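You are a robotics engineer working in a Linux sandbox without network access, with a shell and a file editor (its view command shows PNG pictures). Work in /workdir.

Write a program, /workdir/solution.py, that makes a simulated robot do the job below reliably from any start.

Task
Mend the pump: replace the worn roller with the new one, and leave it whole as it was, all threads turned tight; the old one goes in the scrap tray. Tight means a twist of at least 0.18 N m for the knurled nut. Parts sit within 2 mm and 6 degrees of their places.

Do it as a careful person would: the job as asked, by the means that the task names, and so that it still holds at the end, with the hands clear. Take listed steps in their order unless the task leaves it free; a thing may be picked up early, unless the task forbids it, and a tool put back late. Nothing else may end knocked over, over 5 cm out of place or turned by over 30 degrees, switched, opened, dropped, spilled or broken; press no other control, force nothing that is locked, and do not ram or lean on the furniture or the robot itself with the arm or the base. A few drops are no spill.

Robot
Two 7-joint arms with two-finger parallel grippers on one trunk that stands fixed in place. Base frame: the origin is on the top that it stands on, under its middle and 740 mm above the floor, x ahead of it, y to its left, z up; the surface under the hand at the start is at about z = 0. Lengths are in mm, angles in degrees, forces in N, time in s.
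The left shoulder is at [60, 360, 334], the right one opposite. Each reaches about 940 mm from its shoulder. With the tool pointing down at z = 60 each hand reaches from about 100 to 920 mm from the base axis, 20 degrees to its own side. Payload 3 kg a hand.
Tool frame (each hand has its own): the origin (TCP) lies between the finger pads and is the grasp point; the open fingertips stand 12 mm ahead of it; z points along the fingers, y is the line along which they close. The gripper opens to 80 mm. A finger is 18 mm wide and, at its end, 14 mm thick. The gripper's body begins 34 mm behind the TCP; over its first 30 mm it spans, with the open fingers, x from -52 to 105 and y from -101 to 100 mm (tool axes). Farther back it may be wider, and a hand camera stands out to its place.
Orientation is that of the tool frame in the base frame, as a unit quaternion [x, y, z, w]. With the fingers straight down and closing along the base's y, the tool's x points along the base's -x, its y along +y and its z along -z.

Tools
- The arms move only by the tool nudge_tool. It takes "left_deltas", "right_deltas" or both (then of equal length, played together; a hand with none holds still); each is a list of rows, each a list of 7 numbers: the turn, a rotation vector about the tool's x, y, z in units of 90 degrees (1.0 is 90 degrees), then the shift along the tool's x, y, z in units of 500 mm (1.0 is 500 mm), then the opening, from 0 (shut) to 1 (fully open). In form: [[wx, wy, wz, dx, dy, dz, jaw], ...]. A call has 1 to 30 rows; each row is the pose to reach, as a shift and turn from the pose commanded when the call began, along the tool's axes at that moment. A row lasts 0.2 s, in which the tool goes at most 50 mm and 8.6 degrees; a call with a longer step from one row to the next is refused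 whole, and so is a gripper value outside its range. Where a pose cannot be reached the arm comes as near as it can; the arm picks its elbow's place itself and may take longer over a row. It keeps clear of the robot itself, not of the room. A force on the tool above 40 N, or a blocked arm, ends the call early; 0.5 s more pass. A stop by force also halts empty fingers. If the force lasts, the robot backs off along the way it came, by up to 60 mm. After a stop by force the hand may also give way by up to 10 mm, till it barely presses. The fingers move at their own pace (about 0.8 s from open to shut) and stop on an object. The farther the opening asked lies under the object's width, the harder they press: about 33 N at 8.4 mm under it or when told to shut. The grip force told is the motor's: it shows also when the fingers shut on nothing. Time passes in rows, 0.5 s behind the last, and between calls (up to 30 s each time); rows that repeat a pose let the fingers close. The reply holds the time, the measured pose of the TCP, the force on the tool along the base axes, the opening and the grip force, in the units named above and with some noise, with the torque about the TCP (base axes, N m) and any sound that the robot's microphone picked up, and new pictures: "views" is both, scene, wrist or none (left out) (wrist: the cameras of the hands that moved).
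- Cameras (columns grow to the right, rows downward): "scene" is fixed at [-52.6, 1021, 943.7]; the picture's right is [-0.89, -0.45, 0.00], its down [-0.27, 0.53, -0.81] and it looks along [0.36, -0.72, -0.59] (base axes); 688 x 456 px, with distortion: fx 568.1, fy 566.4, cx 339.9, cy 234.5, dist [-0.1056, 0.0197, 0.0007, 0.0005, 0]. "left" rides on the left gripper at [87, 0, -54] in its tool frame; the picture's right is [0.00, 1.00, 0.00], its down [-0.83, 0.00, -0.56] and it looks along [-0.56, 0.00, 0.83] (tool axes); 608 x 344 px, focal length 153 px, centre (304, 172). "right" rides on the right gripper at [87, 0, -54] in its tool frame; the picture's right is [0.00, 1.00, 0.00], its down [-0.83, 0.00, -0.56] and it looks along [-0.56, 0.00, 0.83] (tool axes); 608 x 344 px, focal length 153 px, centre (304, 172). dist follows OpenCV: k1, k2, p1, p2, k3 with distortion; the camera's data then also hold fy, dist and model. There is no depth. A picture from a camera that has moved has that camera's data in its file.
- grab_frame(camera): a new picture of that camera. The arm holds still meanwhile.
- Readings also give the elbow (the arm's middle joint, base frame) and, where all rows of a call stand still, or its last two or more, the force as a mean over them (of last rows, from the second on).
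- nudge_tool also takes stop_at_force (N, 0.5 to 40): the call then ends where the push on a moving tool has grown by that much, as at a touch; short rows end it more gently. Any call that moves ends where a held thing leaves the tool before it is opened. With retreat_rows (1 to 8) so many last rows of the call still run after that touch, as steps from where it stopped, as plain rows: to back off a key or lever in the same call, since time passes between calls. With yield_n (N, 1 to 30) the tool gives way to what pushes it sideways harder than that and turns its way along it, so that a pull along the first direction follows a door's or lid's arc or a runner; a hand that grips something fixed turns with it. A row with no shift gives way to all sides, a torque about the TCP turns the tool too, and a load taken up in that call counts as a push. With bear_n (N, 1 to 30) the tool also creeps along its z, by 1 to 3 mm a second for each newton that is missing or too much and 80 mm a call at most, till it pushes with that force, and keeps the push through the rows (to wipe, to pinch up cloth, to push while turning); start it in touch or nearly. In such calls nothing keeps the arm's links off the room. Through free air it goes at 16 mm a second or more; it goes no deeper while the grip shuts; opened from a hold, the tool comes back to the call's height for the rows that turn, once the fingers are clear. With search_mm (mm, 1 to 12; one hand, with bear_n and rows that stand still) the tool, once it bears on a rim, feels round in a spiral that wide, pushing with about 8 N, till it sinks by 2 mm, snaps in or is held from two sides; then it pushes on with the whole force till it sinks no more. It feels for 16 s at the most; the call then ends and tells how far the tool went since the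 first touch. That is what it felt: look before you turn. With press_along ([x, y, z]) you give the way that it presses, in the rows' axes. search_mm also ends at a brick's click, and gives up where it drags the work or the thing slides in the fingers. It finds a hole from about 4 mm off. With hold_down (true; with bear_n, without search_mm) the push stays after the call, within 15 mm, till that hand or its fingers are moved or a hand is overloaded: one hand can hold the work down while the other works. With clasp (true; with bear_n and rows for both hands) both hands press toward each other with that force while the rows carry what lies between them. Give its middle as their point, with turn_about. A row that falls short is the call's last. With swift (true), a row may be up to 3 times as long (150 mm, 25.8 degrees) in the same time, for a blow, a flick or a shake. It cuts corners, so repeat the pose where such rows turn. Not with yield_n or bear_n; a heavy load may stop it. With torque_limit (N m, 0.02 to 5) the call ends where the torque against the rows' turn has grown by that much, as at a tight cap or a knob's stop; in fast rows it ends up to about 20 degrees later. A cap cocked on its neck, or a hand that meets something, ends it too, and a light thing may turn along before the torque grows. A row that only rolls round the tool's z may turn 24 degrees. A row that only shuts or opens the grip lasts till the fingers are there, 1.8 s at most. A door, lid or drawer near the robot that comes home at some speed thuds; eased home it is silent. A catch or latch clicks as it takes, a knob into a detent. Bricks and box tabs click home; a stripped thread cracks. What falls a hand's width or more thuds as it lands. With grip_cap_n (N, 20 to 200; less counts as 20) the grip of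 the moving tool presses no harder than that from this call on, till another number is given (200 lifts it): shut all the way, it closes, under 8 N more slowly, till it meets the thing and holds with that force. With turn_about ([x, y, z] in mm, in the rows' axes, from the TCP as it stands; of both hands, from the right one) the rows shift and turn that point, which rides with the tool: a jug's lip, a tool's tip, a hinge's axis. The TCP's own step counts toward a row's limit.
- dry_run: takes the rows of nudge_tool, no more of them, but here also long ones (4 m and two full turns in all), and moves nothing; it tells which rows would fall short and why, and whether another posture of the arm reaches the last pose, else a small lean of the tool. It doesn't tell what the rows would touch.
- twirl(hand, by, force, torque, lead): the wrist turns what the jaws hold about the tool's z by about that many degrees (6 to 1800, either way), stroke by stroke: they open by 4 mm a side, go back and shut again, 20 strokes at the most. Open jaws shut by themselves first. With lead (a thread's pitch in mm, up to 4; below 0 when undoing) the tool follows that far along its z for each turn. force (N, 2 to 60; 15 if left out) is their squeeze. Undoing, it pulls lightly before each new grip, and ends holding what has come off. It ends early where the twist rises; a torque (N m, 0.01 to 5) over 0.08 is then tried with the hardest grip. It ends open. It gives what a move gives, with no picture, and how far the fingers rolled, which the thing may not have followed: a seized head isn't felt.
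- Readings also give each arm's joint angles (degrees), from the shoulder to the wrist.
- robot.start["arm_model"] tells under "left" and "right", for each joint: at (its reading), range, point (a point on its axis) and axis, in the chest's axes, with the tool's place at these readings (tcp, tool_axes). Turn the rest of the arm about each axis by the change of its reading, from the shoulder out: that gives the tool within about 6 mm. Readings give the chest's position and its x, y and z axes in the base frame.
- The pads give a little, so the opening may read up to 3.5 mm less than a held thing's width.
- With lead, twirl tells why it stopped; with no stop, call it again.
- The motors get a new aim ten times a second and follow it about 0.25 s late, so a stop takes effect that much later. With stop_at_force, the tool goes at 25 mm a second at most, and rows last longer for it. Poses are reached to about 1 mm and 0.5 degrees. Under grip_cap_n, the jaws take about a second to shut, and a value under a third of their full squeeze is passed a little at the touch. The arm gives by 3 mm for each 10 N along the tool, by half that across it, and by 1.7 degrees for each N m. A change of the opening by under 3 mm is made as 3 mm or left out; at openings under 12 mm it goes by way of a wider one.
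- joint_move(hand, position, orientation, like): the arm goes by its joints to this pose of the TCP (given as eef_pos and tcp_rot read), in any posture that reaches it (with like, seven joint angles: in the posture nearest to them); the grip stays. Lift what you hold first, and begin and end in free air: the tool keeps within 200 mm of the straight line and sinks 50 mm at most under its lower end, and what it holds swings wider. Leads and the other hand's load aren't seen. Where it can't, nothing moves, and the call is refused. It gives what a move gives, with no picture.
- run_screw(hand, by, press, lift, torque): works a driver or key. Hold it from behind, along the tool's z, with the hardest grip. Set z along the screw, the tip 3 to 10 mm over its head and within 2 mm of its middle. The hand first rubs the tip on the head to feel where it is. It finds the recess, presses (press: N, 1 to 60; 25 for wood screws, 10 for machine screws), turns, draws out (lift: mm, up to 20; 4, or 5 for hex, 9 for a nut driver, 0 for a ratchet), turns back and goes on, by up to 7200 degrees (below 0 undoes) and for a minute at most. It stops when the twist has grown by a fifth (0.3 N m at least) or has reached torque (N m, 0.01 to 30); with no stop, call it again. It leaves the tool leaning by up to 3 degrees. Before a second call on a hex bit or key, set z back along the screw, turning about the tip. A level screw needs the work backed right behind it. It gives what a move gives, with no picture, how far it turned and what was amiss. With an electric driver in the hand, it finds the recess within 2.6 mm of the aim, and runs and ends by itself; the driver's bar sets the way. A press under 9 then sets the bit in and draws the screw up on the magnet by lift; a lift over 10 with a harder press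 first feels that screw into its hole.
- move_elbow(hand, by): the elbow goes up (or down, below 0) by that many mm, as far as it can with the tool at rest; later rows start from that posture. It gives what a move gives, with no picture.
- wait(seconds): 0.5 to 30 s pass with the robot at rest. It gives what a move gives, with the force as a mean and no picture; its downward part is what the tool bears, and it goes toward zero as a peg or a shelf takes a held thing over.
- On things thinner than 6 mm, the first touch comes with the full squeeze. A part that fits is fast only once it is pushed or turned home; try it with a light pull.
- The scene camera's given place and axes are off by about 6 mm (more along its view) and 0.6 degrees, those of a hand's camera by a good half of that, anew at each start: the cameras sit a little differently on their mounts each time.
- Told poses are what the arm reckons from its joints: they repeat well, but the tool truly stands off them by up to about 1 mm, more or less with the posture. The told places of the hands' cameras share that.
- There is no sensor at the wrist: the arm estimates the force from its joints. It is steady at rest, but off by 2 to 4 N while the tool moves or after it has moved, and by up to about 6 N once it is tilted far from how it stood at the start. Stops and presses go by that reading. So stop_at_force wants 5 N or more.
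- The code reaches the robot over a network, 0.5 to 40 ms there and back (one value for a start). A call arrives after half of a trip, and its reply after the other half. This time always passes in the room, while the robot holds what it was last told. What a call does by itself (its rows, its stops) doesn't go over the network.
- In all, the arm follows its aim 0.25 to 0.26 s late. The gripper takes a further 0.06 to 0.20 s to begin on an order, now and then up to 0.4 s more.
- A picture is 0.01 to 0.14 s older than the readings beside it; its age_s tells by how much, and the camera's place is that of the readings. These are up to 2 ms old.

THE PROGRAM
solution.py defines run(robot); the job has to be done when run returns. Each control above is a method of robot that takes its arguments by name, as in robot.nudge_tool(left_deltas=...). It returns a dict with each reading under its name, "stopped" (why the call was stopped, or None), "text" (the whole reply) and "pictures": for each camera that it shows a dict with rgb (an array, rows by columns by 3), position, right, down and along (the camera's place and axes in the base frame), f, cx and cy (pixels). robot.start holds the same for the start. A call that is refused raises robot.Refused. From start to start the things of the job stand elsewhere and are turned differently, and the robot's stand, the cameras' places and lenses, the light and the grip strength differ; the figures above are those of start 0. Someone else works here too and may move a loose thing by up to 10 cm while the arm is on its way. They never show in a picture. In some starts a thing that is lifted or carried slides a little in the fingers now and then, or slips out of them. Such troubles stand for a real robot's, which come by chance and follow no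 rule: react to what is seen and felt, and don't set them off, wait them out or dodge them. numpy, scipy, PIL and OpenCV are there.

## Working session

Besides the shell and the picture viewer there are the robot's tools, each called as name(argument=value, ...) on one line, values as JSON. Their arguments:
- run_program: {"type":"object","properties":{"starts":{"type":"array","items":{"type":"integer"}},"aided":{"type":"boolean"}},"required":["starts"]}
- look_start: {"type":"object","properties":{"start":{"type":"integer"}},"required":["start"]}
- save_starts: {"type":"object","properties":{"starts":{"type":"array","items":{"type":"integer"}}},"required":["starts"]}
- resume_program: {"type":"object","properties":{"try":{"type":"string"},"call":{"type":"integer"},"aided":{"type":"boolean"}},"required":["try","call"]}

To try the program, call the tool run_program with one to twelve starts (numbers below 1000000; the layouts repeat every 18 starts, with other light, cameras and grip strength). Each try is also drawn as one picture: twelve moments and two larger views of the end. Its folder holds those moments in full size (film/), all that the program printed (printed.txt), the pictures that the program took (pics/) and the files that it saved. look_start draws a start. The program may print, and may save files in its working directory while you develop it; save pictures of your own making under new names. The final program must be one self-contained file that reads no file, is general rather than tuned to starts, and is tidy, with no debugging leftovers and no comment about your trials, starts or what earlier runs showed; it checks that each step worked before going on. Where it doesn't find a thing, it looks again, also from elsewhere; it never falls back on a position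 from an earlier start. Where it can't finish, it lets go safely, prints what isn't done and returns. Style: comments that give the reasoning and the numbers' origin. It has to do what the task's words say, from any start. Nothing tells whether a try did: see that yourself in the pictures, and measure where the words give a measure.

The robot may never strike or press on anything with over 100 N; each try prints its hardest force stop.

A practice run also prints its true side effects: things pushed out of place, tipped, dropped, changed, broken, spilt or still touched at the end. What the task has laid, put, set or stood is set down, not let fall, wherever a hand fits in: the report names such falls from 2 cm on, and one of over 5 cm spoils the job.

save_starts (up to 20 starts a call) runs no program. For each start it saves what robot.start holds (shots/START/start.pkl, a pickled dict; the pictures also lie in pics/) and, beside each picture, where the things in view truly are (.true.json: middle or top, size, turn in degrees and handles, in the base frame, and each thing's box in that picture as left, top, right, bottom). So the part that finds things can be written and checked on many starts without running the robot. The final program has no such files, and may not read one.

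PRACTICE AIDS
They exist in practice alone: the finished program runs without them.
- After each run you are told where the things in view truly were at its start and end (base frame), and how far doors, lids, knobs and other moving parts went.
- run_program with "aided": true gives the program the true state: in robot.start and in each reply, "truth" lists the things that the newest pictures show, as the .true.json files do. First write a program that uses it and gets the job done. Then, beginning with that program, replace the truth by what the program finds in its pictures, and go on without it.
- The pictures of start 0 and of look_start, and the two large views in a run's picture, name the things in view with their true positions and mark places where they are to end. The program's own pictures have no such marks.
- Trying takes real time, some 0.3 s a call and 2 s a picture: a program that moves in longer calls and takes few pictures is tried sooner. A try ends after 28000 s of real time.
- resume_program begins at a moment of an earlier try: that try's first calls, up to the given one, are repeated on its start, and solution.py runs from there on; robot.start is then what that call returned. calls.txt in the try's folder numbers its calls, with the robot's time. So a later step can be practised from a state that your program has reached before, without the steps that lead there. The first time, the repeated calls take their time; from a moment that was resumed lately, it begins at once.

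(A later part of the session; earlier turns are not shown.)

View /tmp/m.png

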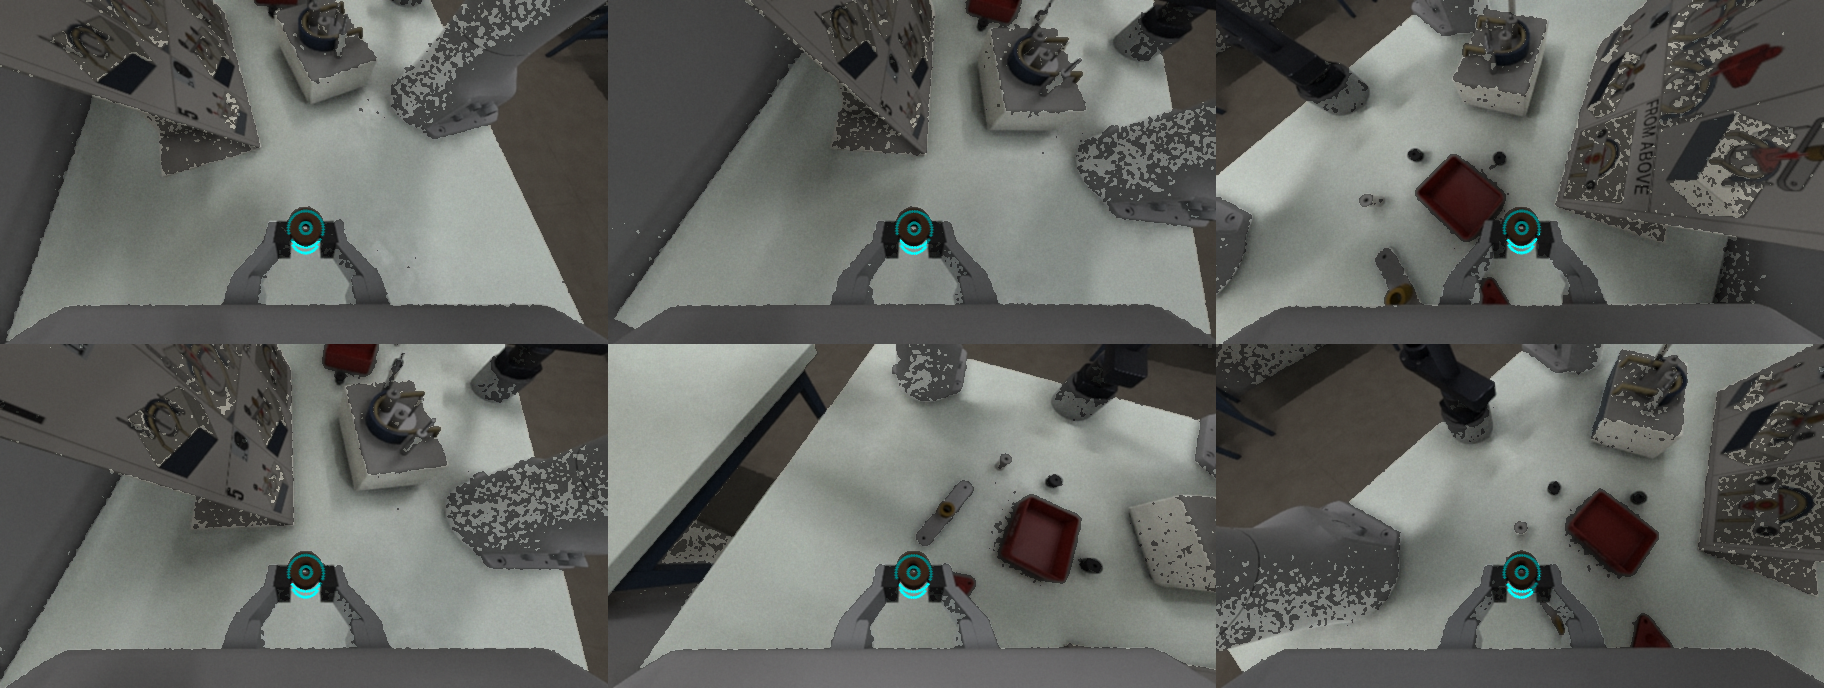

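```bash
cd /workdir && ls -la && wc -l src/*.py && cat build.sh
```

```text
total 140
drwxr-xr-x   9 agent agent  4096 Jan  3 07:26 .
drwxr-xr-x  22 root  root   4096 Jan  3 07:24 ..
drwxr-xr-x   2 agent agent  4096 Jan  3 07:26 __pycache__
-rwxr-xr-x   1 agent agent   288 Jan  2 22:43 build.sh
drwxr-xr-x   8 agent agent  4096 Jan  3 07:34 dev
drwxr-xr-x   2 agent agent  4096 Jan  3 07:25 pics
drwxr-xr-x 139 agent agent  4096 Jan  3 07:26 runs
drwxr-xr-x  20 agent agent  4096 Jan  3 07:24 shots
-rw-r--r--   1 agent agent 88927 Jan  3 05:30 solution.py
drwxr-xr-x   2 agent agent  4096 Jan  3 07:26 src
drwxr-xr-x   3 agent agent  4096 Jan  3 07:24 start0
-rw-r--r--   1 agent agent   896 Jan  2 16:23 tab.py
    8 src/00_head.py
  115 src/10_geometry.py
  140 src/20_shapes.py
  187 src/30_vision.py
  128 src/40_models.py
  300 src/50_scene.py
  240 src/60_arm.py
  655 src/70_job.py
 1773 total
#!/bin/bash
# build.sh [dev [injection]]
cd /workdir; cat src/*.py > solution.py
if [ "$1" = dev ]; then
  if [ -n "$2" ]; then sed "/^#INJECT/r dev/inj_$2.py" dev/hooks.py >> solution.py; else cat dev/hooks.py >> solution.py; fi
fi
python3 -m py_compile solution.py && wc -l solution.py
```

```bash
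cd /workdir && cat src/00_head.py src/10_geometry.py src/20_shapes.py src/30_vision.py
```

```text
"""Replaces the pump's worn roller.

The two knurled nuts, the bridge and the roller plate come off and are stood on the table. The worn
roller goes into the scrap tray, the new one onto its pin, and the rest back on, with the nuts tight.

Everything is found by fitting its outline to the edges in the hand cameras' pictures, and is looked
at again just before it is touched, since it may have been moved. Lengths are in mm, angles in degrees.
"""
import contextlib
import copy
import itertools

import cv2
import numpy as np
from scipy.spatial import KDTree
from scipy.spatial.transform import Rotation


# ------------------------------------------------------------------ geometry

UP = np.array([0.0, 0.0, 1.0])


def turn(axis, degrees):
    return Rotation.from_euler(axis, degrees, degrees=True).as_matrix()


def wrap(degrees, period=360.0):
    return (degrees + period / 2) % period - period / 2


def unit(v):
    return v / (np.linalg.norm(v, axis=-1, keepdims=True) + 1e-12)


def heading(v):
    return float(np.degrees(np.arctan2(v[1], v[0])))


def flat_distance(a, b):
    return float(np.hypot(a[0] - b[0], a[1] - b[1]))


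def grid(x0, x1, y0, y1, step, z=0.0):
    """Points on a level plane, as an array of x by y by 3."""
    x, y = np.meshgrid(np.arange(x0, x1 + 0.1, step), np.arange(y0, y1 + 0.1, step), indexing="ij")
    return np.stack([x, y, np.full(x.shape, float(z))], -1)


class Pose:
    """A rigid placement. `a @ b` chains two, and calling one maps points."""

    def __init__(self, p=(0, 0, 0), R=None):
        self.p = np.array(p, float)
        self.R = np.eye(3) if R is None else np.array(R, float)

    @staticmethod
    def level(x, y, z=0.0, yaw=0.0):
        return Pose((x, y, z), turn("z", yaw))

    def __call__(self, points):
        return np.asarray(points, float) @ self.R.T + self.p

    def __matmul__(self, other):
        return Pose(self(other.p), self.R @ other.R)

    def inverse(self):
        return Pose(-self.R.T @ self.p, self.R.T)

    def nudged(self, step):
        """Shifted by step[:3] mm and turned by step[3:] degrees about its own origin."""
        spin = cv2.Rodrigues(np.radians(np.asarray(step[3:], float)))[0]
        return Pose(self.p + step[:3], spin @ self.R)

    @property
    def yaw(self):
        return heading(self.R[:, 0])

    @property
    def tilt(self):
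        return float(np.degrees(np.arccos(np.clip(self.R[2, 2], -1, 1))))


def hand_pose(point, yaw, pitch=0.0):
    """The tool pointing down. At yaw 0 its camera is on the robot's side; pitch 34 aims that straight down."""
    return Pose(point, turn("z", yaw) @ np.diag([-1.0, 1.0, -1.0]) @ turn("y", pitch))


def hand_yaw(tool):
    return heading(tool.R[:, 1]) - 90


def hand_pitch(tool):
    return heading((-tool.R[2, 2], tool.R[2, 0]))


def lean_of(tool):
    return 180 - tool.tilt


def is_upright(pose):
    return pose.tilt < 5


def backed(tool, by):
    return tool @ Pose((0, 0, -by))


def raised(pose, by):
    return Pose(pose.p + by * UP, pose.R)


def at_height(pose, z):
    return raised(pose, z - pose.p[2])


def angle_between(a, b):
    return float(np.degrees(Rotation.from_matrix(a.R.T @ b.R).magnitude()))


def is_near(a, b):
    """Whether two sightings of a thing agree, so that what was planned for one still holds."""
    return flat_distance(a.p, b.p) < 8 and angle_between(a, b) < 10


# -------------------------------------------------------------------- shapes

# Colour directions in which the inside of an outline exceeds its outside.
# Differences of channels ignore shading; ANY takes every kind of step.
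DARK = (-0.58, -0.58, -0.58)
RED = (1.0, -0.6, -0.4)
YELLOW = (0.8, 0.5, -1.3)
BLUE = (-1.3, -0.1, 0.9)
PALE = (2.0, -2.6, 1.2)
ANY = (0.0, 0.0, 0.0)


def ring(corners, radius, spacing):
    """Points and outward normals round a convex polygon grown by a radius."""
    corners = np.array(corners, float).reshape(-1, 2)
    if len(corners) == 1:
        count = max(12, int(2 * np.pi * radius / spacing))
        angles = (np.arange(count) + 0.5) * 2 * np.pi / count
        normals = np.c_[np.cos(angles), np.sin(angles)]
        return corners + radius * normals, normals
    points, normals = [], []
    for i, here in enumerate(corners):
        after = corners[(i + 1) % len(corners)]
        begin = np.radians(heading(here - corners[i - 1]) - 90)
        sweep = np.radians((heading(after - here) - heading(here - corners[i - 1])) % 360)
        count = max(2, int(sweep * radius / spacing))
        for a in begin + sweep * (np.arange(count) + 0.5) / count:
            normals.append([np.cos(a), np.sin(a)])
            points.append(here + radius * np.array(normals[-1]))
        side = np.array([np.cos(begin + sweep), np.sin(begin + sweep)])
        count = max(1, int(np.linalg.norm(after - here) / spacing))
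        for t in (np.arange(count) + 0.5) / count:
            normals.append(side)
            points.append(here + t * (after - here) + radius * side)
    return np.array(points), np.array(normals)


def lifted(xy, z):
    return np.c_[xy, np.full(len(xy), float(z))]


def samples(points, along, out, colour):
    """Edge samples, a row each: place, tangent, outward direction, colour step."""
    points = np.asarray(points, float).reshape(-1, 3)
    return np.hstack([points] + [np.broadcast_to(v, points.shape) for v in (along, out, colour)])


class Prism:
    """A convex solid: a rounded polygon drawn out along z. Without a colour it only hides."""

    def __init__(self, corners, radius, z0, z1, colour=None, spacing=2.0, foot=True, crease=False):
        self.xy, self.normals = ring(corners, radius, spacing)
        self.z0, self.z1, self.colour = z0, z1, colour
        self.spacing, self.foot, self.crease = spacing, foot, crease
        _, keep = np.unique(np.round(np.arctan2(*self.normals.T[::-1]) / 0.2), return_index=True)
        sides = np.c_[self.normals[keep], np.zeros(len(keep)), (self.xy * self.normals).sum(1)[keep]]
        self.planes = np.vstack([sides, [0, 0, 1, z1], [0, 0, -1, -z0]])

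    def edges(self, eye):
        """The outline seen from eye: where a face turned to it meets one turned away."""
        if self.colour is None:
            return []
        facing = ((eye[:2] - self.xy) * self.normals).sum(1)
        front = facing > 0
        out = lifted(self.normals, 0)
        along = np.cross(UP, out)
        rows = []
        for z, sign in ((self.z1, 1), (self.z0, -1))[:2 if self.foot else 1]:
            seen = sign * (eye[2] - z) > 0
            rim = front != seen
            rows.append(samples(lifted(self.xy[rim], z), along[rim], out[rim] + sign * UP, self.colour))
            if seen and self.crease:
                rows.append(samples(lifted(self.xy[front], z), along[front], out[front], ANY))
        count = max(1, int((self.z1 - self.z0) / self.spacing))
        heights = self.z0 + (self.z1 - self.z0) * (np.arange(count) + 0.5) / count
        for i in np.flatnonzero(front != np.roll(front, 1)):
            t = facing[i] / (facing[i] - facing[i - 1])
            xy = self.xy[i] + t * (self.xy[i - 1] - self.xy[i])
            rows.append(samples(np.c_[np.tile(xy, (count, 1)), heights], UP, out[i], self.colour))
        return rows

    def rim(self):
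        return lifted(self.xy, self.z1)

    def hides(self, points, eye, grow):
        """Whether the solid, grown by some mm, lies between each point and the eye."""
        room = self.planes[:, 3] + grow - points @ self.planes[:, :3].T
        rate = (eye - points) @ self.planes[:, :3].T
        t = room / np.where(np.abs(rate) < 1e-9, 1e-9, rate)
        enter = np.where(rate < 0, t, 0).max(1)
        leave = np.where(rate >= 0, t, 1).min(1)
        return np.maximum(enter, 0.004) < leave


def cylinder(x, y, radius, z0, z1, colour=None, **options):
    return Prism([(x, y)], radius, z0, z1, colour, **options)


def box(x0, x1, y0, y1, z0, z1, radius=0.5, colour=None, **options):
    x0, x1, y0, y1 = x0 + radius, x1 - radius, y0 + radius, y1 - radius
    return Prism([(x0, y0), (x1, y0), (x1, y1), (x0, y1)], radius, z0, z1, colour, **options)


class Mark:
    """A circle, or an arc of one, on a face that looks up (side 1) or down (side -1)."""

    planes = None

    def __init__(self, x, y, radius, z, colour, side=1, arc=(0, 360), spacing=1.5, inward=False):
        xy, normals = ring([(x, y)], radius, spacing)
        keep = (np.degrees(np.arctan2(normals[:, 1], normals[:, 0])) - arc[0]) % 360 <= arc[1] - arc[0]
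        out = lifted(normals[keep], 0)
        self.rows = samples(lifted(xy[keep], z), np.cross(UP, out), -out if inward else out, colour)
        self.z, self.side = z, side

    def edges(self, eye):
        return [self.rows] if self.side * (eye[2] - self.z) > 5 else []

    def rim(self):
        return self.rows[:, :3]


class Hose:
    """A round hose along a line of points: its two flanks as the eye sees them."""

    planes = None

    def __init__(self, line, radius, colour):
        line = np.array(line, float)
        self.points, self.along = (line[1:] + line[:-1]) / 2, unit(np.diff(line, axis=0))
        self.radius, self.colour = radius, colour

    def edges(self, eye):
        out = unit(np.cross(self.along, eye - self.points))
        return [samples(self.points + s * self.radius * out, self.along, s * out, self.colour) for s in (1, -1)]

    def rim(self):
        return self.points + self.radius * UP


# ------------------------------------------------------------------ pictures

class Mount:
    """How a hand camera truly sits (a small shift and turn of its told pose) and tints."""

    def __init__(self):
        self.error = np.zeros(6)
        self.known = False
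        self.table_colour = None


def gripper_solids(gap):
    """The fingers and the gripper's body in the tool frame, as they block the camera's view."""
    solids = [box(-18, 18, -102, 102, -90, -36)]
    for side in (-1, 1):
        for x, near, far, z0, z1 in ((9, 0, 15, -10, 12), (10, 5, 21, -22, -8), (11, 6, 28, -36, -20)):
            y0, y1 = sorted((side * (gap / 2 + near), side * (gap / 2 + far)))
            solids.append(box(-x, x, y0, y1, z0, z1))
    return solids


class View:
    """One hand-camera picture, with the poses of the camera and the tool."""

    def __init__(self, picture, mount, tool, gap):
        self.rgb = cv2.GaussianBlur(np.asarray(picture["rgb"], np.float32), (0, 0), 0.5)
        axes = np.array([picture["right"], picture["down"], picture["along"]], float).T
        self.told = Pose(picture["position"], Rotation.from_matrix(axes).as_matrix())
        self.f, self.centre = picture["f"], np.array([picture["cx"], picture["cy"]], float) - 0.5
        self.mount, self.tool, self.gripper = mount, tool, gripper_solids(gap)

    def camera(self, error=None):
        return self.told @ Pose().nudged(self.mount.error if error is None else error)

    def from_tool(self):
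        """The same view with the tool frame as its world, for what the fingers hold."""
        view = copy.copy(self)
        view.told, view.tool = self.tool.inverse() @ self.told, Pose()
        return view

    def project(self, points, camera=None):
        camera = camera or self.camera()
        local = (np.asarray(points, float) - camera.p) @ camera.R
        return self.centre + self.f * local[..., :2] / np.maximum(local[..., 2:], 1.0)

    def on_plane(self, pixels, z):
        """Where the rays through these pixels meet the level plane at height z."""
        camera = self.camera()
        slopes = (np.asarray(pixels, float) - self.centre) / self.f
        rays = np.concatenate([slopes, np.ones(slopes.shape[:-1] + (1,))], -1) @ camera.R.T
        return camera.p + rays * (z - camera.p[2]) / np.minimum(rays[..., 2:], -1e-3)

    def sees(self, points, things=(), margin=4):
        """Which points are in the picture and not behind the gripper or the (shape, pose) things."""
        points = np.asarray(points, float).reshape(-1, 3)
        camera, pixels = self.camera(), self.project(points)
        height, width = self.rgb.shape[:2]
        clear = ((points - camera.p) @ camera.R[:, 2] > 20) & (pixels >= margin).all(1)
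        clear &= (pixels[:, 0] < width - margin) & (pixels[:, 1] < height - margin)
        slack = 0.8 if self.mount.known else 4.0
        for shape, pose, grow in [(self.gripper, self.tool, slack)] + [(s, p, -0.3) for s, p in things]:
            back = pose.inverse()
            local, eye = back(points), back(camera.p)
            for solid in shape:
                if solid.planes is not None and clear.any():
                    clear[clear] = ~solid.hides(local[clear], eye, grow)
        return clear

    def colours(self, pixels):
        """The colours at these pixel places, interpolated."""
        pixels = np.asarray(pixels, np.float32)
        flat = pixels.reshape(-1, 2)
        padded = np.resize(flat, (len(flat) // 512 + 1, 512, 2))
        found = cv2.remap(self.rgb, padded, None, cv2.INTER_CUBIC, borderMode=cv2.BORDER_REPLICATE)
        return found.reshape(-1, 3)[:len(flat)].reshape(pixels.shape[:-1] + (3,))

    def tints(self):
        """Per pixel how much lighter, greener and warmer than the table it is, as logarithms.

        Ratios to the table's own colour are free of the camera's cast, and the last
        two also of shadows. The table fills most of the work area in a camera's first view.
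        """
        if self.mount.table_colour is None:
            spots = grid(100, 450, -350, 450, 10).reshape(-1, 3)
            colours = np.log(self.colours(self.project(spots[self.sees(spots)])).clip(0) + 4)
            self.mount.table_colour = np.median(colours - colours[:, 1:2], 0) + np.median(colours[:, 1])
        r, g, b = np.moveaxis(np.log(cv2.GaussianBlur(self.rgb, (0, 0), 1.0) + 4) - self.mount.table_colour, 2, 0)
        return (r + g + b) / 3, g - (r + b) / 2, r - b

    def open_pixels(self, things, z):
        """A mask of the pixels that show the plane at height z past the gripper and the things."""
        height, width = self.rgb.shape[:2]
        pixels = np.stack(np.meshgrid(np.arange(1, width, 3), np.arange(1, height, 3)), -1)
        points = self.on_plane(pixels, z)
        clear = self.sees(points, things).reshape(points.shape[:2]) & (np.abs(points[..., :2]) < 900).all(2)
        return cv2.resize(clear.astype(np.uint8), (width, height), interpolation=cv2.INTER_NEAREST) > 0


# -------------------------------------------------------------- edge fitting

def outline(view, shape, pose, others=()):
    """The edge samples of a shape that this view shows, in the shape's frame."""
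    eye = pose.inverse()(view.camera().p)
    rows = np.vstack([np.zeros((0, 12))] + [r for solid in shape for r in solid.edges(eye)])
    return rows[view.sees(pose(rows[:, :3]), [(shape, pose), *others])]


def edge_profiles(view, rows, pose, reach):
    """The colour step across each sample, at half-pixel offsets up to `reach` either way."""
    pixels = view.project(pose(rows[:, :3]))
    along = unit(view.project(pose(rows[:, :3] + 0.1 * rows[:, 3:6])) - pixels)
    normals = along[:, ::-1] * (1, -1)
    outward = view.project(pose(rows[:, :3] + 0.1 * rows[:, 6:9])) - pixels
    normals *= np.where((normals * outward).sum(1) < 0, -1, 1)[:, None]
    offsets = np.arange(-2 * reach - 2, 2 * reach + 3) / 2
    places = pixels[:, None] + offsets[None, :, None] * normals[:, None]
    colour = sum(view.colours(places + k * along[:, None]) for k in (-0.8, 0, 0.8)) / 3
    steps = colour[:, :-4] - colour[:, 4:]
    grey = steps.mean(2, keepdims=True)
    size = np.sqrt(3 * grey[..., 0] ** 2 + 4 * ((steps - grey) ** 2).sum(2))
    signed = np.einsum("nkc,nc->nk", steps, rows[:, 9:])
    return pixels, normals, offsets[2:-2], np.where(rows[:, 9:].any(1)[:, None], signed, size)


def match_edges(view, rows, pose, reach):
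    """For each sample the edge found next to it: pixel, normal and weight (0 for none)."""
    pixels, normals, offsets, steps = edge_profiles(view, rows, pose, reach)
    middle = steps[:, 1:-1]
    peaks = (middle >= steps[:, :-2]) & (middle > steps[:, 2:]) & (middle > 0)
    # A near edge beats a stronger one at the end of the search.
    liking = np.sqrt(np.abs(middle)) * np.exp(-(offsets[1:-1] / reach) ** 2) * peaks
    index, k = np.arange(len(rows)), liking.argmax(1) + 1
    before, top, after = (steps[index, k + d] for d in (-1, 0, 1))
    shift = offsets[k] + 0.25 * (before - after) / np.minimum(before - 2 * top + after, -1e-6)
    # Steps under 6 grey levels are grain; from 30 on an edge counts fully.
    weight = np.clip((top - 6) / 24, 0, 1) * (liking.max(1) > 0)
    return pixels + np.clip(shift, -reach, reach)[:, None] * normals, normals, weight


LEVEL = (30, 30, 0, 0, 0, 20)        # a thing that stands level: x, y and yaw are open
ROUND = (30, 30, 0, 0, 0, 0)         # the same where its yaw does not show
MOUNT = (4, 4, 4, 0.4, 0.4, 0.4)     # a hand camera's mounting error, as the task gives it


def fit(views, shape, pose, spread=LEVEL, others=(), reaches=(5, 3, 2, 2), mount=None):
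    """Moves a shape until its outline lies on the edges in the views.

    `spread` tells how far each of x, y, z and the three turns may be off (0 holds it).
    With `mount`, that camera's error is fitted too. Returns the pose and the share
    of the outline that was found within a pixel.
    """
    spread = np.array(spread, float)
    free, start, step = spread > 0, pose, np.zeros(6)
    for reach in reaches:
        matches = []
        for view in views:
            rows = outline(view, shape, pose, others)
            if len(rows):
                matches.append((view, rows[:, :3], *match_edges(view, rows, pose, reach)))
        if sum((m[4] > 0).sum() for m in matches) < 8:
            return pose, 0.0

        def misses(x):
            step[free] = x[:free.sum()]
            moved, error = start.nudged(step), x[free.sum():] if mount else None
            return np.concatenate([((view.project(moved(points), view.camera(error)) - found) * normals).sum(1)
                                   for view, points, found, normals, _ in matches])

        # Gauss-Newton with Cauchy weights; neighbouring samples share their errors,
        # so each counts as good to about a pixel against the spreads.
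        weights = np.concatenate([m[4] for m in matches])
        prior = 1 / np.r_[spread[free], MOUNT if mount else ()] ** 2
        x = np.r_[step[free], mount.error if mount else ()]
        miss = misses(x)
        slopes = np.array([(misses(x + 0.01 * e) - miss) / 0.01 for e in np.eye(len(x))]).reshape(-1, len(miss)).T
        change = np.zeros(len(x))
        for scale in np.geomspace(reach, 0.2 * reach, 6):
            w = weights / (1 + ((miss + slopes @ change) / scale) ** 2)
            change = -np.linalg.solve(slopes.T @ (slopes * w[:, None]) + np.diag(prior),
                                      slopes.T @ (w * miss) + prior * x)
        miss = misses(x + change)
        pose = start.nudged(step)
        if mount:
            mount.error = (x + change)[free.sum():]
    return pose, float(np.mean((np.abs(miss) < 1.0) & (weights > 0.1)))
```

```bash
cd /workdir && cat src/40_models.py src/50_scene.py
```

```text
# -------------------------------------------------------- the pump and parts

# Sizes are the pump's own, measured on pictures of it. The pump's frame has its origin on
# the table under the rotor, x along the bridge, and the label and worn roller towards -y.
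# A part's frame has its origin at the foot of its axis.
PINS = [24 * turn("z", angle)[:2, 0] for angle in (-90, 30, 150)]
STUD_X, STUD_TOP, PIN_TOP, DECK = 66.0, 129.0, 106.0, 64.5
TRAY_FLOOR, TRAY_INSIDE = 4.0, (55, 40)


def nut_shape(x=0.0, y=0.0, z=0.0):
    return [cylinder(x, y, 12.55, z + 6.2, z + 18, DARK), cylinder(x, y, 8, z, z + 6.2, DARK),
            Mark(x, y, 3.1, z + 18, DARK)]


def bridge_shape(x=0.0, y=0.0, z=0.0):
    return [box(x - 77.9, x + 77.9, y - 14.9, y + 14.9, z, z + 8, 12.6, ANY, spacing=3),
            cylinder(x, y, 13.43, z + 8, z + 24, YELLOW), Mark(x, y, 8.32, z + 24, ANY),
            *(Mark(x + s * STUD_X, y, 3.4, z + 8, ANY, spacing=1.0) for s in (-1, 1))]


def plate_shape(x=0.0, y=0.0, z=0.0):
    holes = [(x + px, y + py) for px, py in PINS]
    return [Prism(holes, 7.5, z, z + 4.6, RED), cylinder(x, y, 7.75, z + 4.6, z + 24.4, RED),
            *(Mark(*hole, 3.0, z + 4.6, RED, inward=True, spacing=1.0) for hole in holes)]


def roller_shape(x=0.0, y=0.0, z=0.0):
    return [cylinder(x, y, 10.5, z, z + 26, ANY, spacing=1.5, crease=True),
            Mark(x, y, 3.3, z + 26, DARK, spacing=1.0), Mark(x, y, 3.3, z, DARK, side=-1, spacing=1.0)]


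def pump_shape():
    """What stays on the pump: housing, rotor, track, hose, posts, studs, pins, two good rollers."""
    solids = [box(-100, 100, -70, 70, 4, DECK, 3, ANY, spacing=5, foot=False),
              cylinder(0, 0, 35.4, DECK, 76.15, ANY, spacing=3, foot=False),
              Mark(0, 0, 49.9, 86.9, BLUE, arc=(3, 177), spacing=3),
              Mark(0, 0, 42.3, 86.9, BLUE, arc=(3, 177), spacing=3, inward=True),
              cylinder(*PINS[0], 2.83, 76, PIN_TOP, ANY, foot=False)]
    for side, pin in zip((1, -1), PINS[1:]):
        solids += [Hose([(side * 39.6, y, 83.1) for y in np.linspace(-45, 0, 16)], 3.7, YELLOW),
                   cylinder(side * STUD_X, 0, 6.9, DECK, 108.6, ANY, foot=False),
                   cylinder(side * STUD_X, 0, 2.92, 108.6, 127, ANY, foot=False),
                   cylinder(*pin, 10.5, 76, 102, ANY, foot=False, crease=True)]
    return solids


def tray_shape():
    return [box(-60, 60, -45, 45, 26, 30, 9, RED, spacing=4), box(-57, 57, -42, 42, 0, 26, 9, RED, spacing=4)]


# The leaflet's card, with its foot along y and x up its face. It leans back by 27 degrees.
LEAFLET = [box(0, 297, -210, 210, -1, 0, colour=PALE, spacing=8)]
LEANING = Pose(R=turn("y", 27 - 90))


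# What each thing looks like next to the table, from the (light, green, warm) tints.
def is_table(light, green, warm):
    return (green > -0.016) & (green < 0.05) & (np.abs(warm) < 0.08)


def is_white(light, green, warm):
    return (green < -0.016) & (green > -0.1) & (np.abs(warm) < 0.15)


def is_black(light, green, warm):
    """A shadow keeps the table's green; but the darker a pixel, the less its tint tells."""
    return (light < -0.6) & (green < -0.07 - 0.1 * light) & (np.abs(warm) < 0.3)


def is_red(light, green, warm):
    return (green < -0.25) & (warm > 0.5)


def is_brass(light, green, warm):
    return (green > 0.08) & (warm > 0.58)


def is_brown(light, green, warm):
    return (np.abs(green + 0.05) < 0.15) & (warm > 0.45)


# ------------------------------------------------------------------- finding

def patches(view, looks, area, z, things=(), alone=False):
    """Where patches of a colour lie on the plane at height z, if they cover about `area` mm².

    With `alone`, only those that have mostly table round them.
    """
    tints, shown = view.tints(), view.open_pixels(things, z)
    mask = cv2.morphologyEx((looks(*tints) & shown).astype(np.uint8), cv2.MORPH_CLOSE, np.ones((3, 3)))
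    table = is_table(*tints)
    count, labels, stats, _ = cv2.connectedComponentsWithStats(mask)
    found = []
    for label in np.flatnonzero(stats[1:, cv2.CC_STAT_AREA] >= 10) + 1:
        patch = (labels == label).astype(np.uint8)
        hull = cv2.convexHull(view.on_plane(cv2.findNonZero(patch)[:, 0], z)[:, :2].astype(np.float32))
        # Half hidden it shows less; seen from the side or with its shadow, a few times more.
        if not 0.25 * area < cv2.contourArea(hull) < 5 * area:
            continue
        border = (cv2.dilate(patch, np.ones((17, 17))) > cv2.dilate(patch, np.ones((5, 5)))) & shown
        if not alone or (table & border).sum() > 0.6 * border.sum():
            found.append(np.r_[cv2.minAreaRect(hull)[0], z])
    return found


def likeness(view, shape, pose, others):
    """A quick score of how much edge lies within three pixels of the shape's outline."""
    rows = outline(view, shape, pose, others)
    if len(rows) < 12:
        return 0.0
    _, _, offsets, steps = edge_profiles(view, rows, pose, 3)
    return float((np.clip(steps / 40, 0, 1) * np.exp(-(offsets / 4) ** 2)).max(1).mean())


def best_fit(view, shape, guesses, spread, others=(), tries=3):
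    """Fits the shape from the likeliest of the guessed poses. Returns the best pose and its share."""
    ranked = sorted(guesses, key=lambda pose: -likeness(view, shape, pose, others))
    fits = [fit([view], shape, pose, spread, others, reaches=(7, 5, 3, 2, 2)) for pose in ranked[:tries]]
    return max(fits, key=lambda result: result[1], default=(None, 0.0))


def shown_share(view, shape, pose, others=()):
    """How much of a shape's outline this view shows."""
    eye = pose.inverse()(view.camera().p)
    return len(outline(view, shape, pose, others)) / sum(len(r) for solid in shape for r in solid.edges(eye))


# ---------------------------------------------------------------- the things

class Thing:
    """Something on the table, and how it is recognised.

    `marks` lists its telltale patches: colour test, area in mm², and the patch's middle in the
    thing's frame. `period` is the turn after which it looks the same again (0: it is round).
    `trust` is the share of its outline that has to be found, and `spread` is as for `fit`.
    `slack` is how far round its last place it is tried as well when it fits poorly there.
    """

    def __init__(self, name, shape, marks, period, trust, spread=None, slack=0):
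        self.name, self.shape, self.marks, self.period, self.trust = name, shape, marks, period, trust
        self.spread, self.slack = spread or (LEVEL if period else ROUND), slack
        self.solids = shape()
        self.pose = None

    def ways_to_lie(self):
        """For each way that it may lie now: its poses on the table at all turns that differ, and their spread."""
        return [([Pose.level(0, 0, 0, yaw) for yaw in range(0, self.period or 1, 8)], self.spread)]

    def follow(self, view, others):
        """Refits it where it was last seen. Returns the share of its outline found there, or 0 if it is gone."""
        pose, share = fit([view], self.solids, self.pose, self.spread if is_upright(self.pose) else LEVEL, others)
        if self.slack and share < self.trust + 0.2:
            shifts = grid(-self.slack, self.slack, -self.slack, self.slack, 5).reshape(-1, 3)
            nearby = best_fit(view, self.solids, [Pose(shift) @ self.pose for shift in shifts], self.spread, others)
            pose, share = nearby if nearby[1] > share else (pose, share)
        if share < self.trust:
            return 0.0
        self.pose = pose
        return share

    def search(self, view, others, places, possible, least):
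        """Tries it at the `places` of its marks. Tells whether it fits a `possible` pose by the share `least`."""
        results = []
        for looks, area, mark in self.marks:
            for point in places(looks, area, mark[2]):
                for poses, spread in self.ways_to_lie():
                    guesses = [Pose(point - pose(mark) * (1, 1, 0)) @ pose for pose in poses]
                    results.append(best_fit(view, self.solids, guesses, spread, others))
        if self.period == 360:
            # The pump looks much the same from behind.
            results += [fit([view], self.solids, pose @ Pose.level(0, 0, 0, 180), self.spread, others)
                        for pose, share in results if share > 0.5]
        results = [(pose, share) for pose, share in results
                   if share >= least and shown_share(view, self.solids, pose, others) > 0.4 and possible(pose)]
        if results:
            pose = max(results, key=lambda result: result[1])[0]
            # Of the turns that look alike, keep the one nearest to how it stood.
            if self.period and self.pose is not None and is_upright(pose):
                spin = self.pose.yaw - pose.yaw
                pose = pose @ Pose.level(0, 0, 0, spin - wrap(spin, self.period))
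            self.pose = pose
        return bool(results)


# The hand can pitch this far before the camera, or the back of the gripper, meets the table.
PITCH_DOWN, PITCH_UP = -22.0, 50.0


def righting(held, present):
    """The hand's pitch that brings a part with this pose in the tool frame nearest to upright.

    No pitch helps unless the fingers close across the part's axis; the present one is kept then.
    """
    if abs(held.R[1, 2]) > 0.1:
        return present
    return float(np.clip(hand_pitch(held.inverse()), PITCH_DOWN, PITCH_UP))


class Part(Thing):
    """A loose part of the pump.

    It is held `grip` mm over its foot, where it is `width` wide, and taken with `play` mm beside
    each finger. Its foot belongs at `seat` on the pump, and is threaded onto its pins or studs at
    `entry`. After a fall it may lie tipped about its x by one of `tilts`, and is then held `waist`
    mm from its foot. A `reversible` one is the same from both ends.
    """

    def __init__(self, name, shape, marks, period, trust, grip, width, play, seat, entry, tilts, waist,
                 reversible=False):
        super().__init__(name, shape, marks, period, trust)
        self.grip, self.width, self.play = grip, width, play
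        self.seat, self.entry = Pose(seat), entry
        self.tilts, self.waist, self.reversible = tilts, waist, reversible
        self.hull = np.vstack([lifted(s.xy, z) for s in self.solids if s.planes is not None for z in (s.z0, s.z1)])
        self.length = self.hull[:, 2].max()
        self.mounted = True
        self.lift = 0.0             # how far over its seat it is while mounted
        self.fallen = False         # whether it may lie tipped
        self.judged_from = np.inf   # the distance of the nearest view that told how it lies
        self.held = None            # its pose in the tool frame while it is in the fingers

    @property
    def opening(self):
        """How far apart the fingers are set for it. Lying askew between them it takes more room."""
        return self.width + 2 * self.play + 8 * self.fallen

    def explains(self, gap):
        """Whether shut fingers that stand this far apart can be holding it. The pads give by up to 3.5 mm."""
        return 11 < gap < self.opening - 4 if self.fallen else -4.5 < gap - self.width < 3

    def resting(self, R):
        """Its pose, turned like this, with its lowest point on the table."""
        return Pose(-(self.hull @ R.T)[:, 2].min() * UP, R)

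    def settled(self, pose):
        """How it comes to lie when it is let go at this pose, touching what is under it."""
        tilt = min((0, *self.tilts), key=lambda tilt: abs(tilt - pose.tilt))
        yaw = heading(pose.R[:, 2]) - 90 if tilt else pose.yaw
        return Pose.level(*pose.p[:2], pose(self.hull)[:, 2].min(), yaw) @ self.resting(turn("x", -tilt))

    def ways_to_lie(self):
        ways = super().ways_to_lie()
        for tilt in self.tilts if self.fallen else ():
            rest = self.resting(turn("x", -tilt))
            ways.append(([Pose.level(0, 0, 0, yaw) @ rest for yaw in range(0, 360, 10)], LEVEL))
        return ways

    def grasp(self, yaw=90.0, pitch=0.0):
        """The tool's pose in the part's frame. At 90 the fingers close along the part's x."""
        return hand_pose((0, 0, self.grip), yaw, pitch)

    def tipped_grasps(self, lying):
        """The ways to take it as it lies: the tool's pose, its own pose, and how far askew the fingers close.

        They close across its axis; on a round part also along it or at any angle between.
        """
        for pose in [lying] + self.reversible * [lying @ Pose(self.length * UP, turn("y", 180))]:
            for yaw in range(0, 360, 15):
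                along = abs(hand_pose((0, 0, 0), pose.yaw + yaw).R[:, 1] @ pose.R[:, 2])
                if along < 0.02 or not self.period:
                    point = pose((0, 0, self.waist if along < 0.02 else self.length / 2))
                    # The corners of the fingertips are 15 mm from the TCP.
                    point[2] = max(point[2], pose(self.hull)[:, 2].min() + 17)
                    for pitch in (PITCH_DOWN, 0, 25, PITCH_UP):
                        yield hand_pose(point, pose.yaw + yaw, pitch), pose, abs(wrap(yaw, 90)) * (along > 0.02)


def make_parts():
    nuts = [Part(f"knurled nut {i + 1}", nut_shape, [(is_black, 550, (0, 0, 12))], 0, 0.55,
                 grip=17, width=25, play=8.5, seat=(x, 0, 117), entry=STUD_TOP, tilts=(54, 90, 180), waist=12)
            for i, x in enumerate((-STUD_X, STUD_X))]
    bridge = Part("bridge", bridge_shape, [(is_brass, 600, (0, 0, 18))], 180, 0.55,
                  grip=22, width=27.5, play=8.75, seat=(0, 0, 109), entry=STUD_TOP, tilts=(93,), waist=23)
    plate = Part("roller plate", plate_shape, [(is_red, 2000, (0, 0, 5))], 120, 0.55,
                 grip=22, width=15, play=8.5, seat=(0, 0, 102), entry=PIN_TOP, tilts=(121,), waist=23)
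    # The rollers are held at their very top: any lower, the gripper's body would meet the studs.
    roller = dict(grip=25, width=20.5, play=7.25, seat=(*PINS[0], 76), entry=PIN_TOP, tilts=(90,), waist=17,
                  reversible=True)
    worn = Part("worn roller", roller_shape, [(is_brown, 450, (0, 0, 15))], 0, 0.6, **roller)
    new = Part("new roller", roller_shape, [(is_white, 450, (0, 0, 18))], 0, 0.65, **roller)
    new.mounted = False
    return nuts, bridge, plate, worn, new


# The pump stands level, but the arm's own errors make it seem a little raised or tilted.
STANDING = (30, 30, 1.5, 0.3, 0.3, 20)
CELL = 10
FLOOR = grid(0, 700, -600, 600, CELL)
# The robot's own parts on the table (x, y, radius, height): the arms' pedestals, the post's foot, bracket and pole.
FIXTURES = (60, 360, 105, 200), (60, -360, 105, 200), (0, 0, 52, 45), (38, 0, 36, 97), (-8, 0, 22, 300)


def is_over(thing, point, half):
    """Whether a point lies over a rectangle round a thing's middle."""
    return bool(np.all(np.abs(thing.pose.inverse()(point)[:2]) < half))


class Scene:
    """Where everything is, and which of the table is free."""

    def __init__(self):
        self.nuts, self.bridge, self.plate, self.worn, self.new = make_parts()
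        self.parts = [*self.nuts, self.bridge, self.plate, self.worn, self.new]
        # A view from across the table can misplace the pump by 6 mm, more than a close one can take up.
        self.pump = Thing("pump", pump_shape, [(is_brass, 600, (0, 0, 128)), (is_white, 28000, (0, 0, DECK))],
                          360, 0.6, STANDING, slack=10)
        self.tray = Thing("scrap tray", tray_shape, [(is_red, 10800, (0, 0, 20))], 180, 0.6)
        self.leaflet = None
        self.free = np.zeros(FLOOR.shape[:2], bool)
        self.set_mounted(self.worn, True)

    def set_mounted(self, part, mounted):
        """Notes that a part has come off the pump or gone onto it."""
        part.mounted = mounted
        self.pump.solids = pump_shape() + [s for p in self.parts if p.mounted for s in p.shape(*p.seat.p)]

    def standing(self):
        """The things that stand on the table by themselves, as far as they have been found."""
        loose = [part for part in self.parts if not part.mounted and part.held is None]
        return [thing for thing in (self.pump, self.tray, *loose) if thing.pose is not None]

    def others(self, view, but=None):
        """The (shape, pose) of all that may hide a thing in a view. The open tray hides next to nothing."""
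        things = [(t.solids, t.pose) for t in self.standing() if t not in (but, self.tray)]
        things += [(LEAFLET, self.leaflet)] if self.leaflet else []
        return things + [(p.solids, view.tool @ p.held) for p in self.parts if p.held is not None and p is not but]

    def may_stand_at(self, point):
        """Whether a point is on the open table, as far as that has been mapped."""
        return not self.free.any() or np.linalg.norm(FLOOR[self.free][:, :2] - point[:2], axis=1).min() < 2 * CELL

    def track(self, thing, view):
        """Finds a thing in a view: where it was, or else wherever it has been moved to or has fallen."""
        others, fallen = self.others(view, thing), thing in self.parts and thing.fallen
        share = 0.0 if thing.pose is None else thing.follow(view, others)
        # From afar an upturned part can pass for an upright one, so only as near a view may judge that anew.
        if share and not (fallen and np.linalg.norm(view.camera().p - thing.pose.p) < thing.judged_from + 20):
            return True

        def places(looks, area, z):
            alone = thing is self.new       # the white roller is told from other white by the table round it
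            for point in patches(view, looks, area, z, others, alone):
                if self.may_stand_at(point) and not (fallen and is_over(self.pump, point, (104, 74))):
                    yield point * (1, 1, 0) + TRAY_FLOOR * UP * (fallen and is_over(self.tray, point, TRAY_INSIDE))
            for point in patches(view, looks, area, DECK + z, others, alone) if fallen else ():
                if is_over(self.pump, point, (100, 70)):
                    yield point - z * UP

        def possible(pose):
            """A small part fits many a blot, but it cannot be where something else is."""
            if thing not in self.parts or self.leaflet is None:
                return True
            obstacles = self.obstacles(thing)
            beside = obstacles[obstacles[:, 2] > pose(thing.hull)[:, 2].min() + 5] - pose((0, 0, thing.length / 2))
            return np.linalg.norm(beside[:, :2], axis=1).min() > 9

        found = thing.search(view, others, places, possible, max(thing.trust, share + 0.04)) or share > 0
        if found and fallen:
            thing.judged_from = np.linalg.norm(view.camera().p - thing.pose.p)
        return found

    def update(self, view):
        """Keeps up with the two big things, as far as a view shows the place where they were."""
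        seen = []
        for thing in (self.pump, self.tray):
            if thing.pose is None or shown_share(view, thing.solids, thing.pose, self.others(view, thing)) > 0.4:
                seen += [thing] if self.track(thing, view) else []
        return seen

    def check_round(self, fallen, view):
        """Looks at the parts next to one that has fallen: it may have knocked them away or over."""
        for part in self.standing():
            if part in self.parts and part is not fallen and flat_distance(part.pose.p, fallen.pose.p) < 120:
                if not part.follow(view, self.others(view, part)):
                    part.fallen, part.judged_from = True, np.inf
                    self.track(part, view)

    def table_in(self, view):
        """Which floor cells a view shows at all, and which of them as bare table."""
        points = FLOOR.reshape(-1, 3)
        shown = view.sees(points, self.others(view))
        table = cv2.medianBlur(is_table(*view.tints()).astype(np.uint8), 5)
        columns, rows = np.round(view.project(points[shown])).astype(int).T
        bare = np.zeros(len(points), bool)
        bare[shown] = table[rows, columns] > 0
        return shown.reshape(self.free.shape), bare.reshape(self.free.shape)

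    def map_table(self, view):
        """Adds what a view from high up shows as table, or as taken by a known thing, to the free cells."""
        known = self.table_in(view)[1].astype(np.uint8)
        for thing in self.standing():
            outlines = [thing.pose(lifted(s.xy, 0)) for s in thing.solids if s.planes is not None]
            cells = np.round((np.vstack(outlines) - FLOOR[0, 0])[:, 1::-1] / CELL).astype(np.int32)
            taken = cv2.fillConvexPoly(np.zeros_like(known), cv2.convexHull(cells), 1)
            known |= cv2.dilate(taken, np.ones((7, 7)))
        self.free |= cv2.morphologyEx(known, cv2.MORPH_OPEN, np.ones((3, 3))) > 0

    def find_leaflet(self, views):
        """Tries the leaflet, at each turn, where most table is mapped before and beside its foot and least behind."""
        results = []
        for yaw in range(-45, 46, 3):
            x, y, _ = np.moveaxis(Pose.level(0, 0, 0, -yaw)(grid(-260, 260, -260, 260, CELL)), 2, 0)
            under, around = ((x > -rim) & (x < 100) & (np.abs(y) < 210 + rim) for rim in (0, 40))
            score = cv2.filter2D(np.float32(self.free), -1, around - 2.0 * under, borderType=cv2.BORDER_REPLICATE)
            guess = Pose.level(*FLOOR.reshape(-1, 3)[score.argmax()], yaw) @ LEANING
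            pose, share = self.fit_leaflet(views, guess, LEVEL)
            # The table's far edge fits its foot too, but no more of it.
            results.append((pose, share * sum(shown_share(view, LEAFLET, pose) for view in views)))
        self.leaflet = max(results, key=lambda result: result[1])[0]

    def fit_leaflet(self, views, pose, spread):
        return fit(views, LEAFLET, pose, spread, [(self.pump.solids, self.pump.pose)], (9, 7, 5, 3, 2, 2))

    def obstacles(self, but=None):
        """Points on top of everything that the hand has to keep off."""
        points = []
        for thing in self.standing():
            if thing is not but:
                points += [thing.pose(solid.rim()) for solid in thing.solids]
        points.append(self.leaflet(grid(0, 300, -210, 210, 10).reshape(-1, 3)))
        wall = FLOOR[self.free][:, 0].max() + CELL
        points.append(grid(wall, wall, -600, 600, CELL, 300).reshape(-1, 3))
        for x, y, radius, height in FIXTURES:
            points += [lifted(ring([(x, y)], r, 10)[0], height) for r in range(radius, 0, -15)]
        return np.vstack(points)
```

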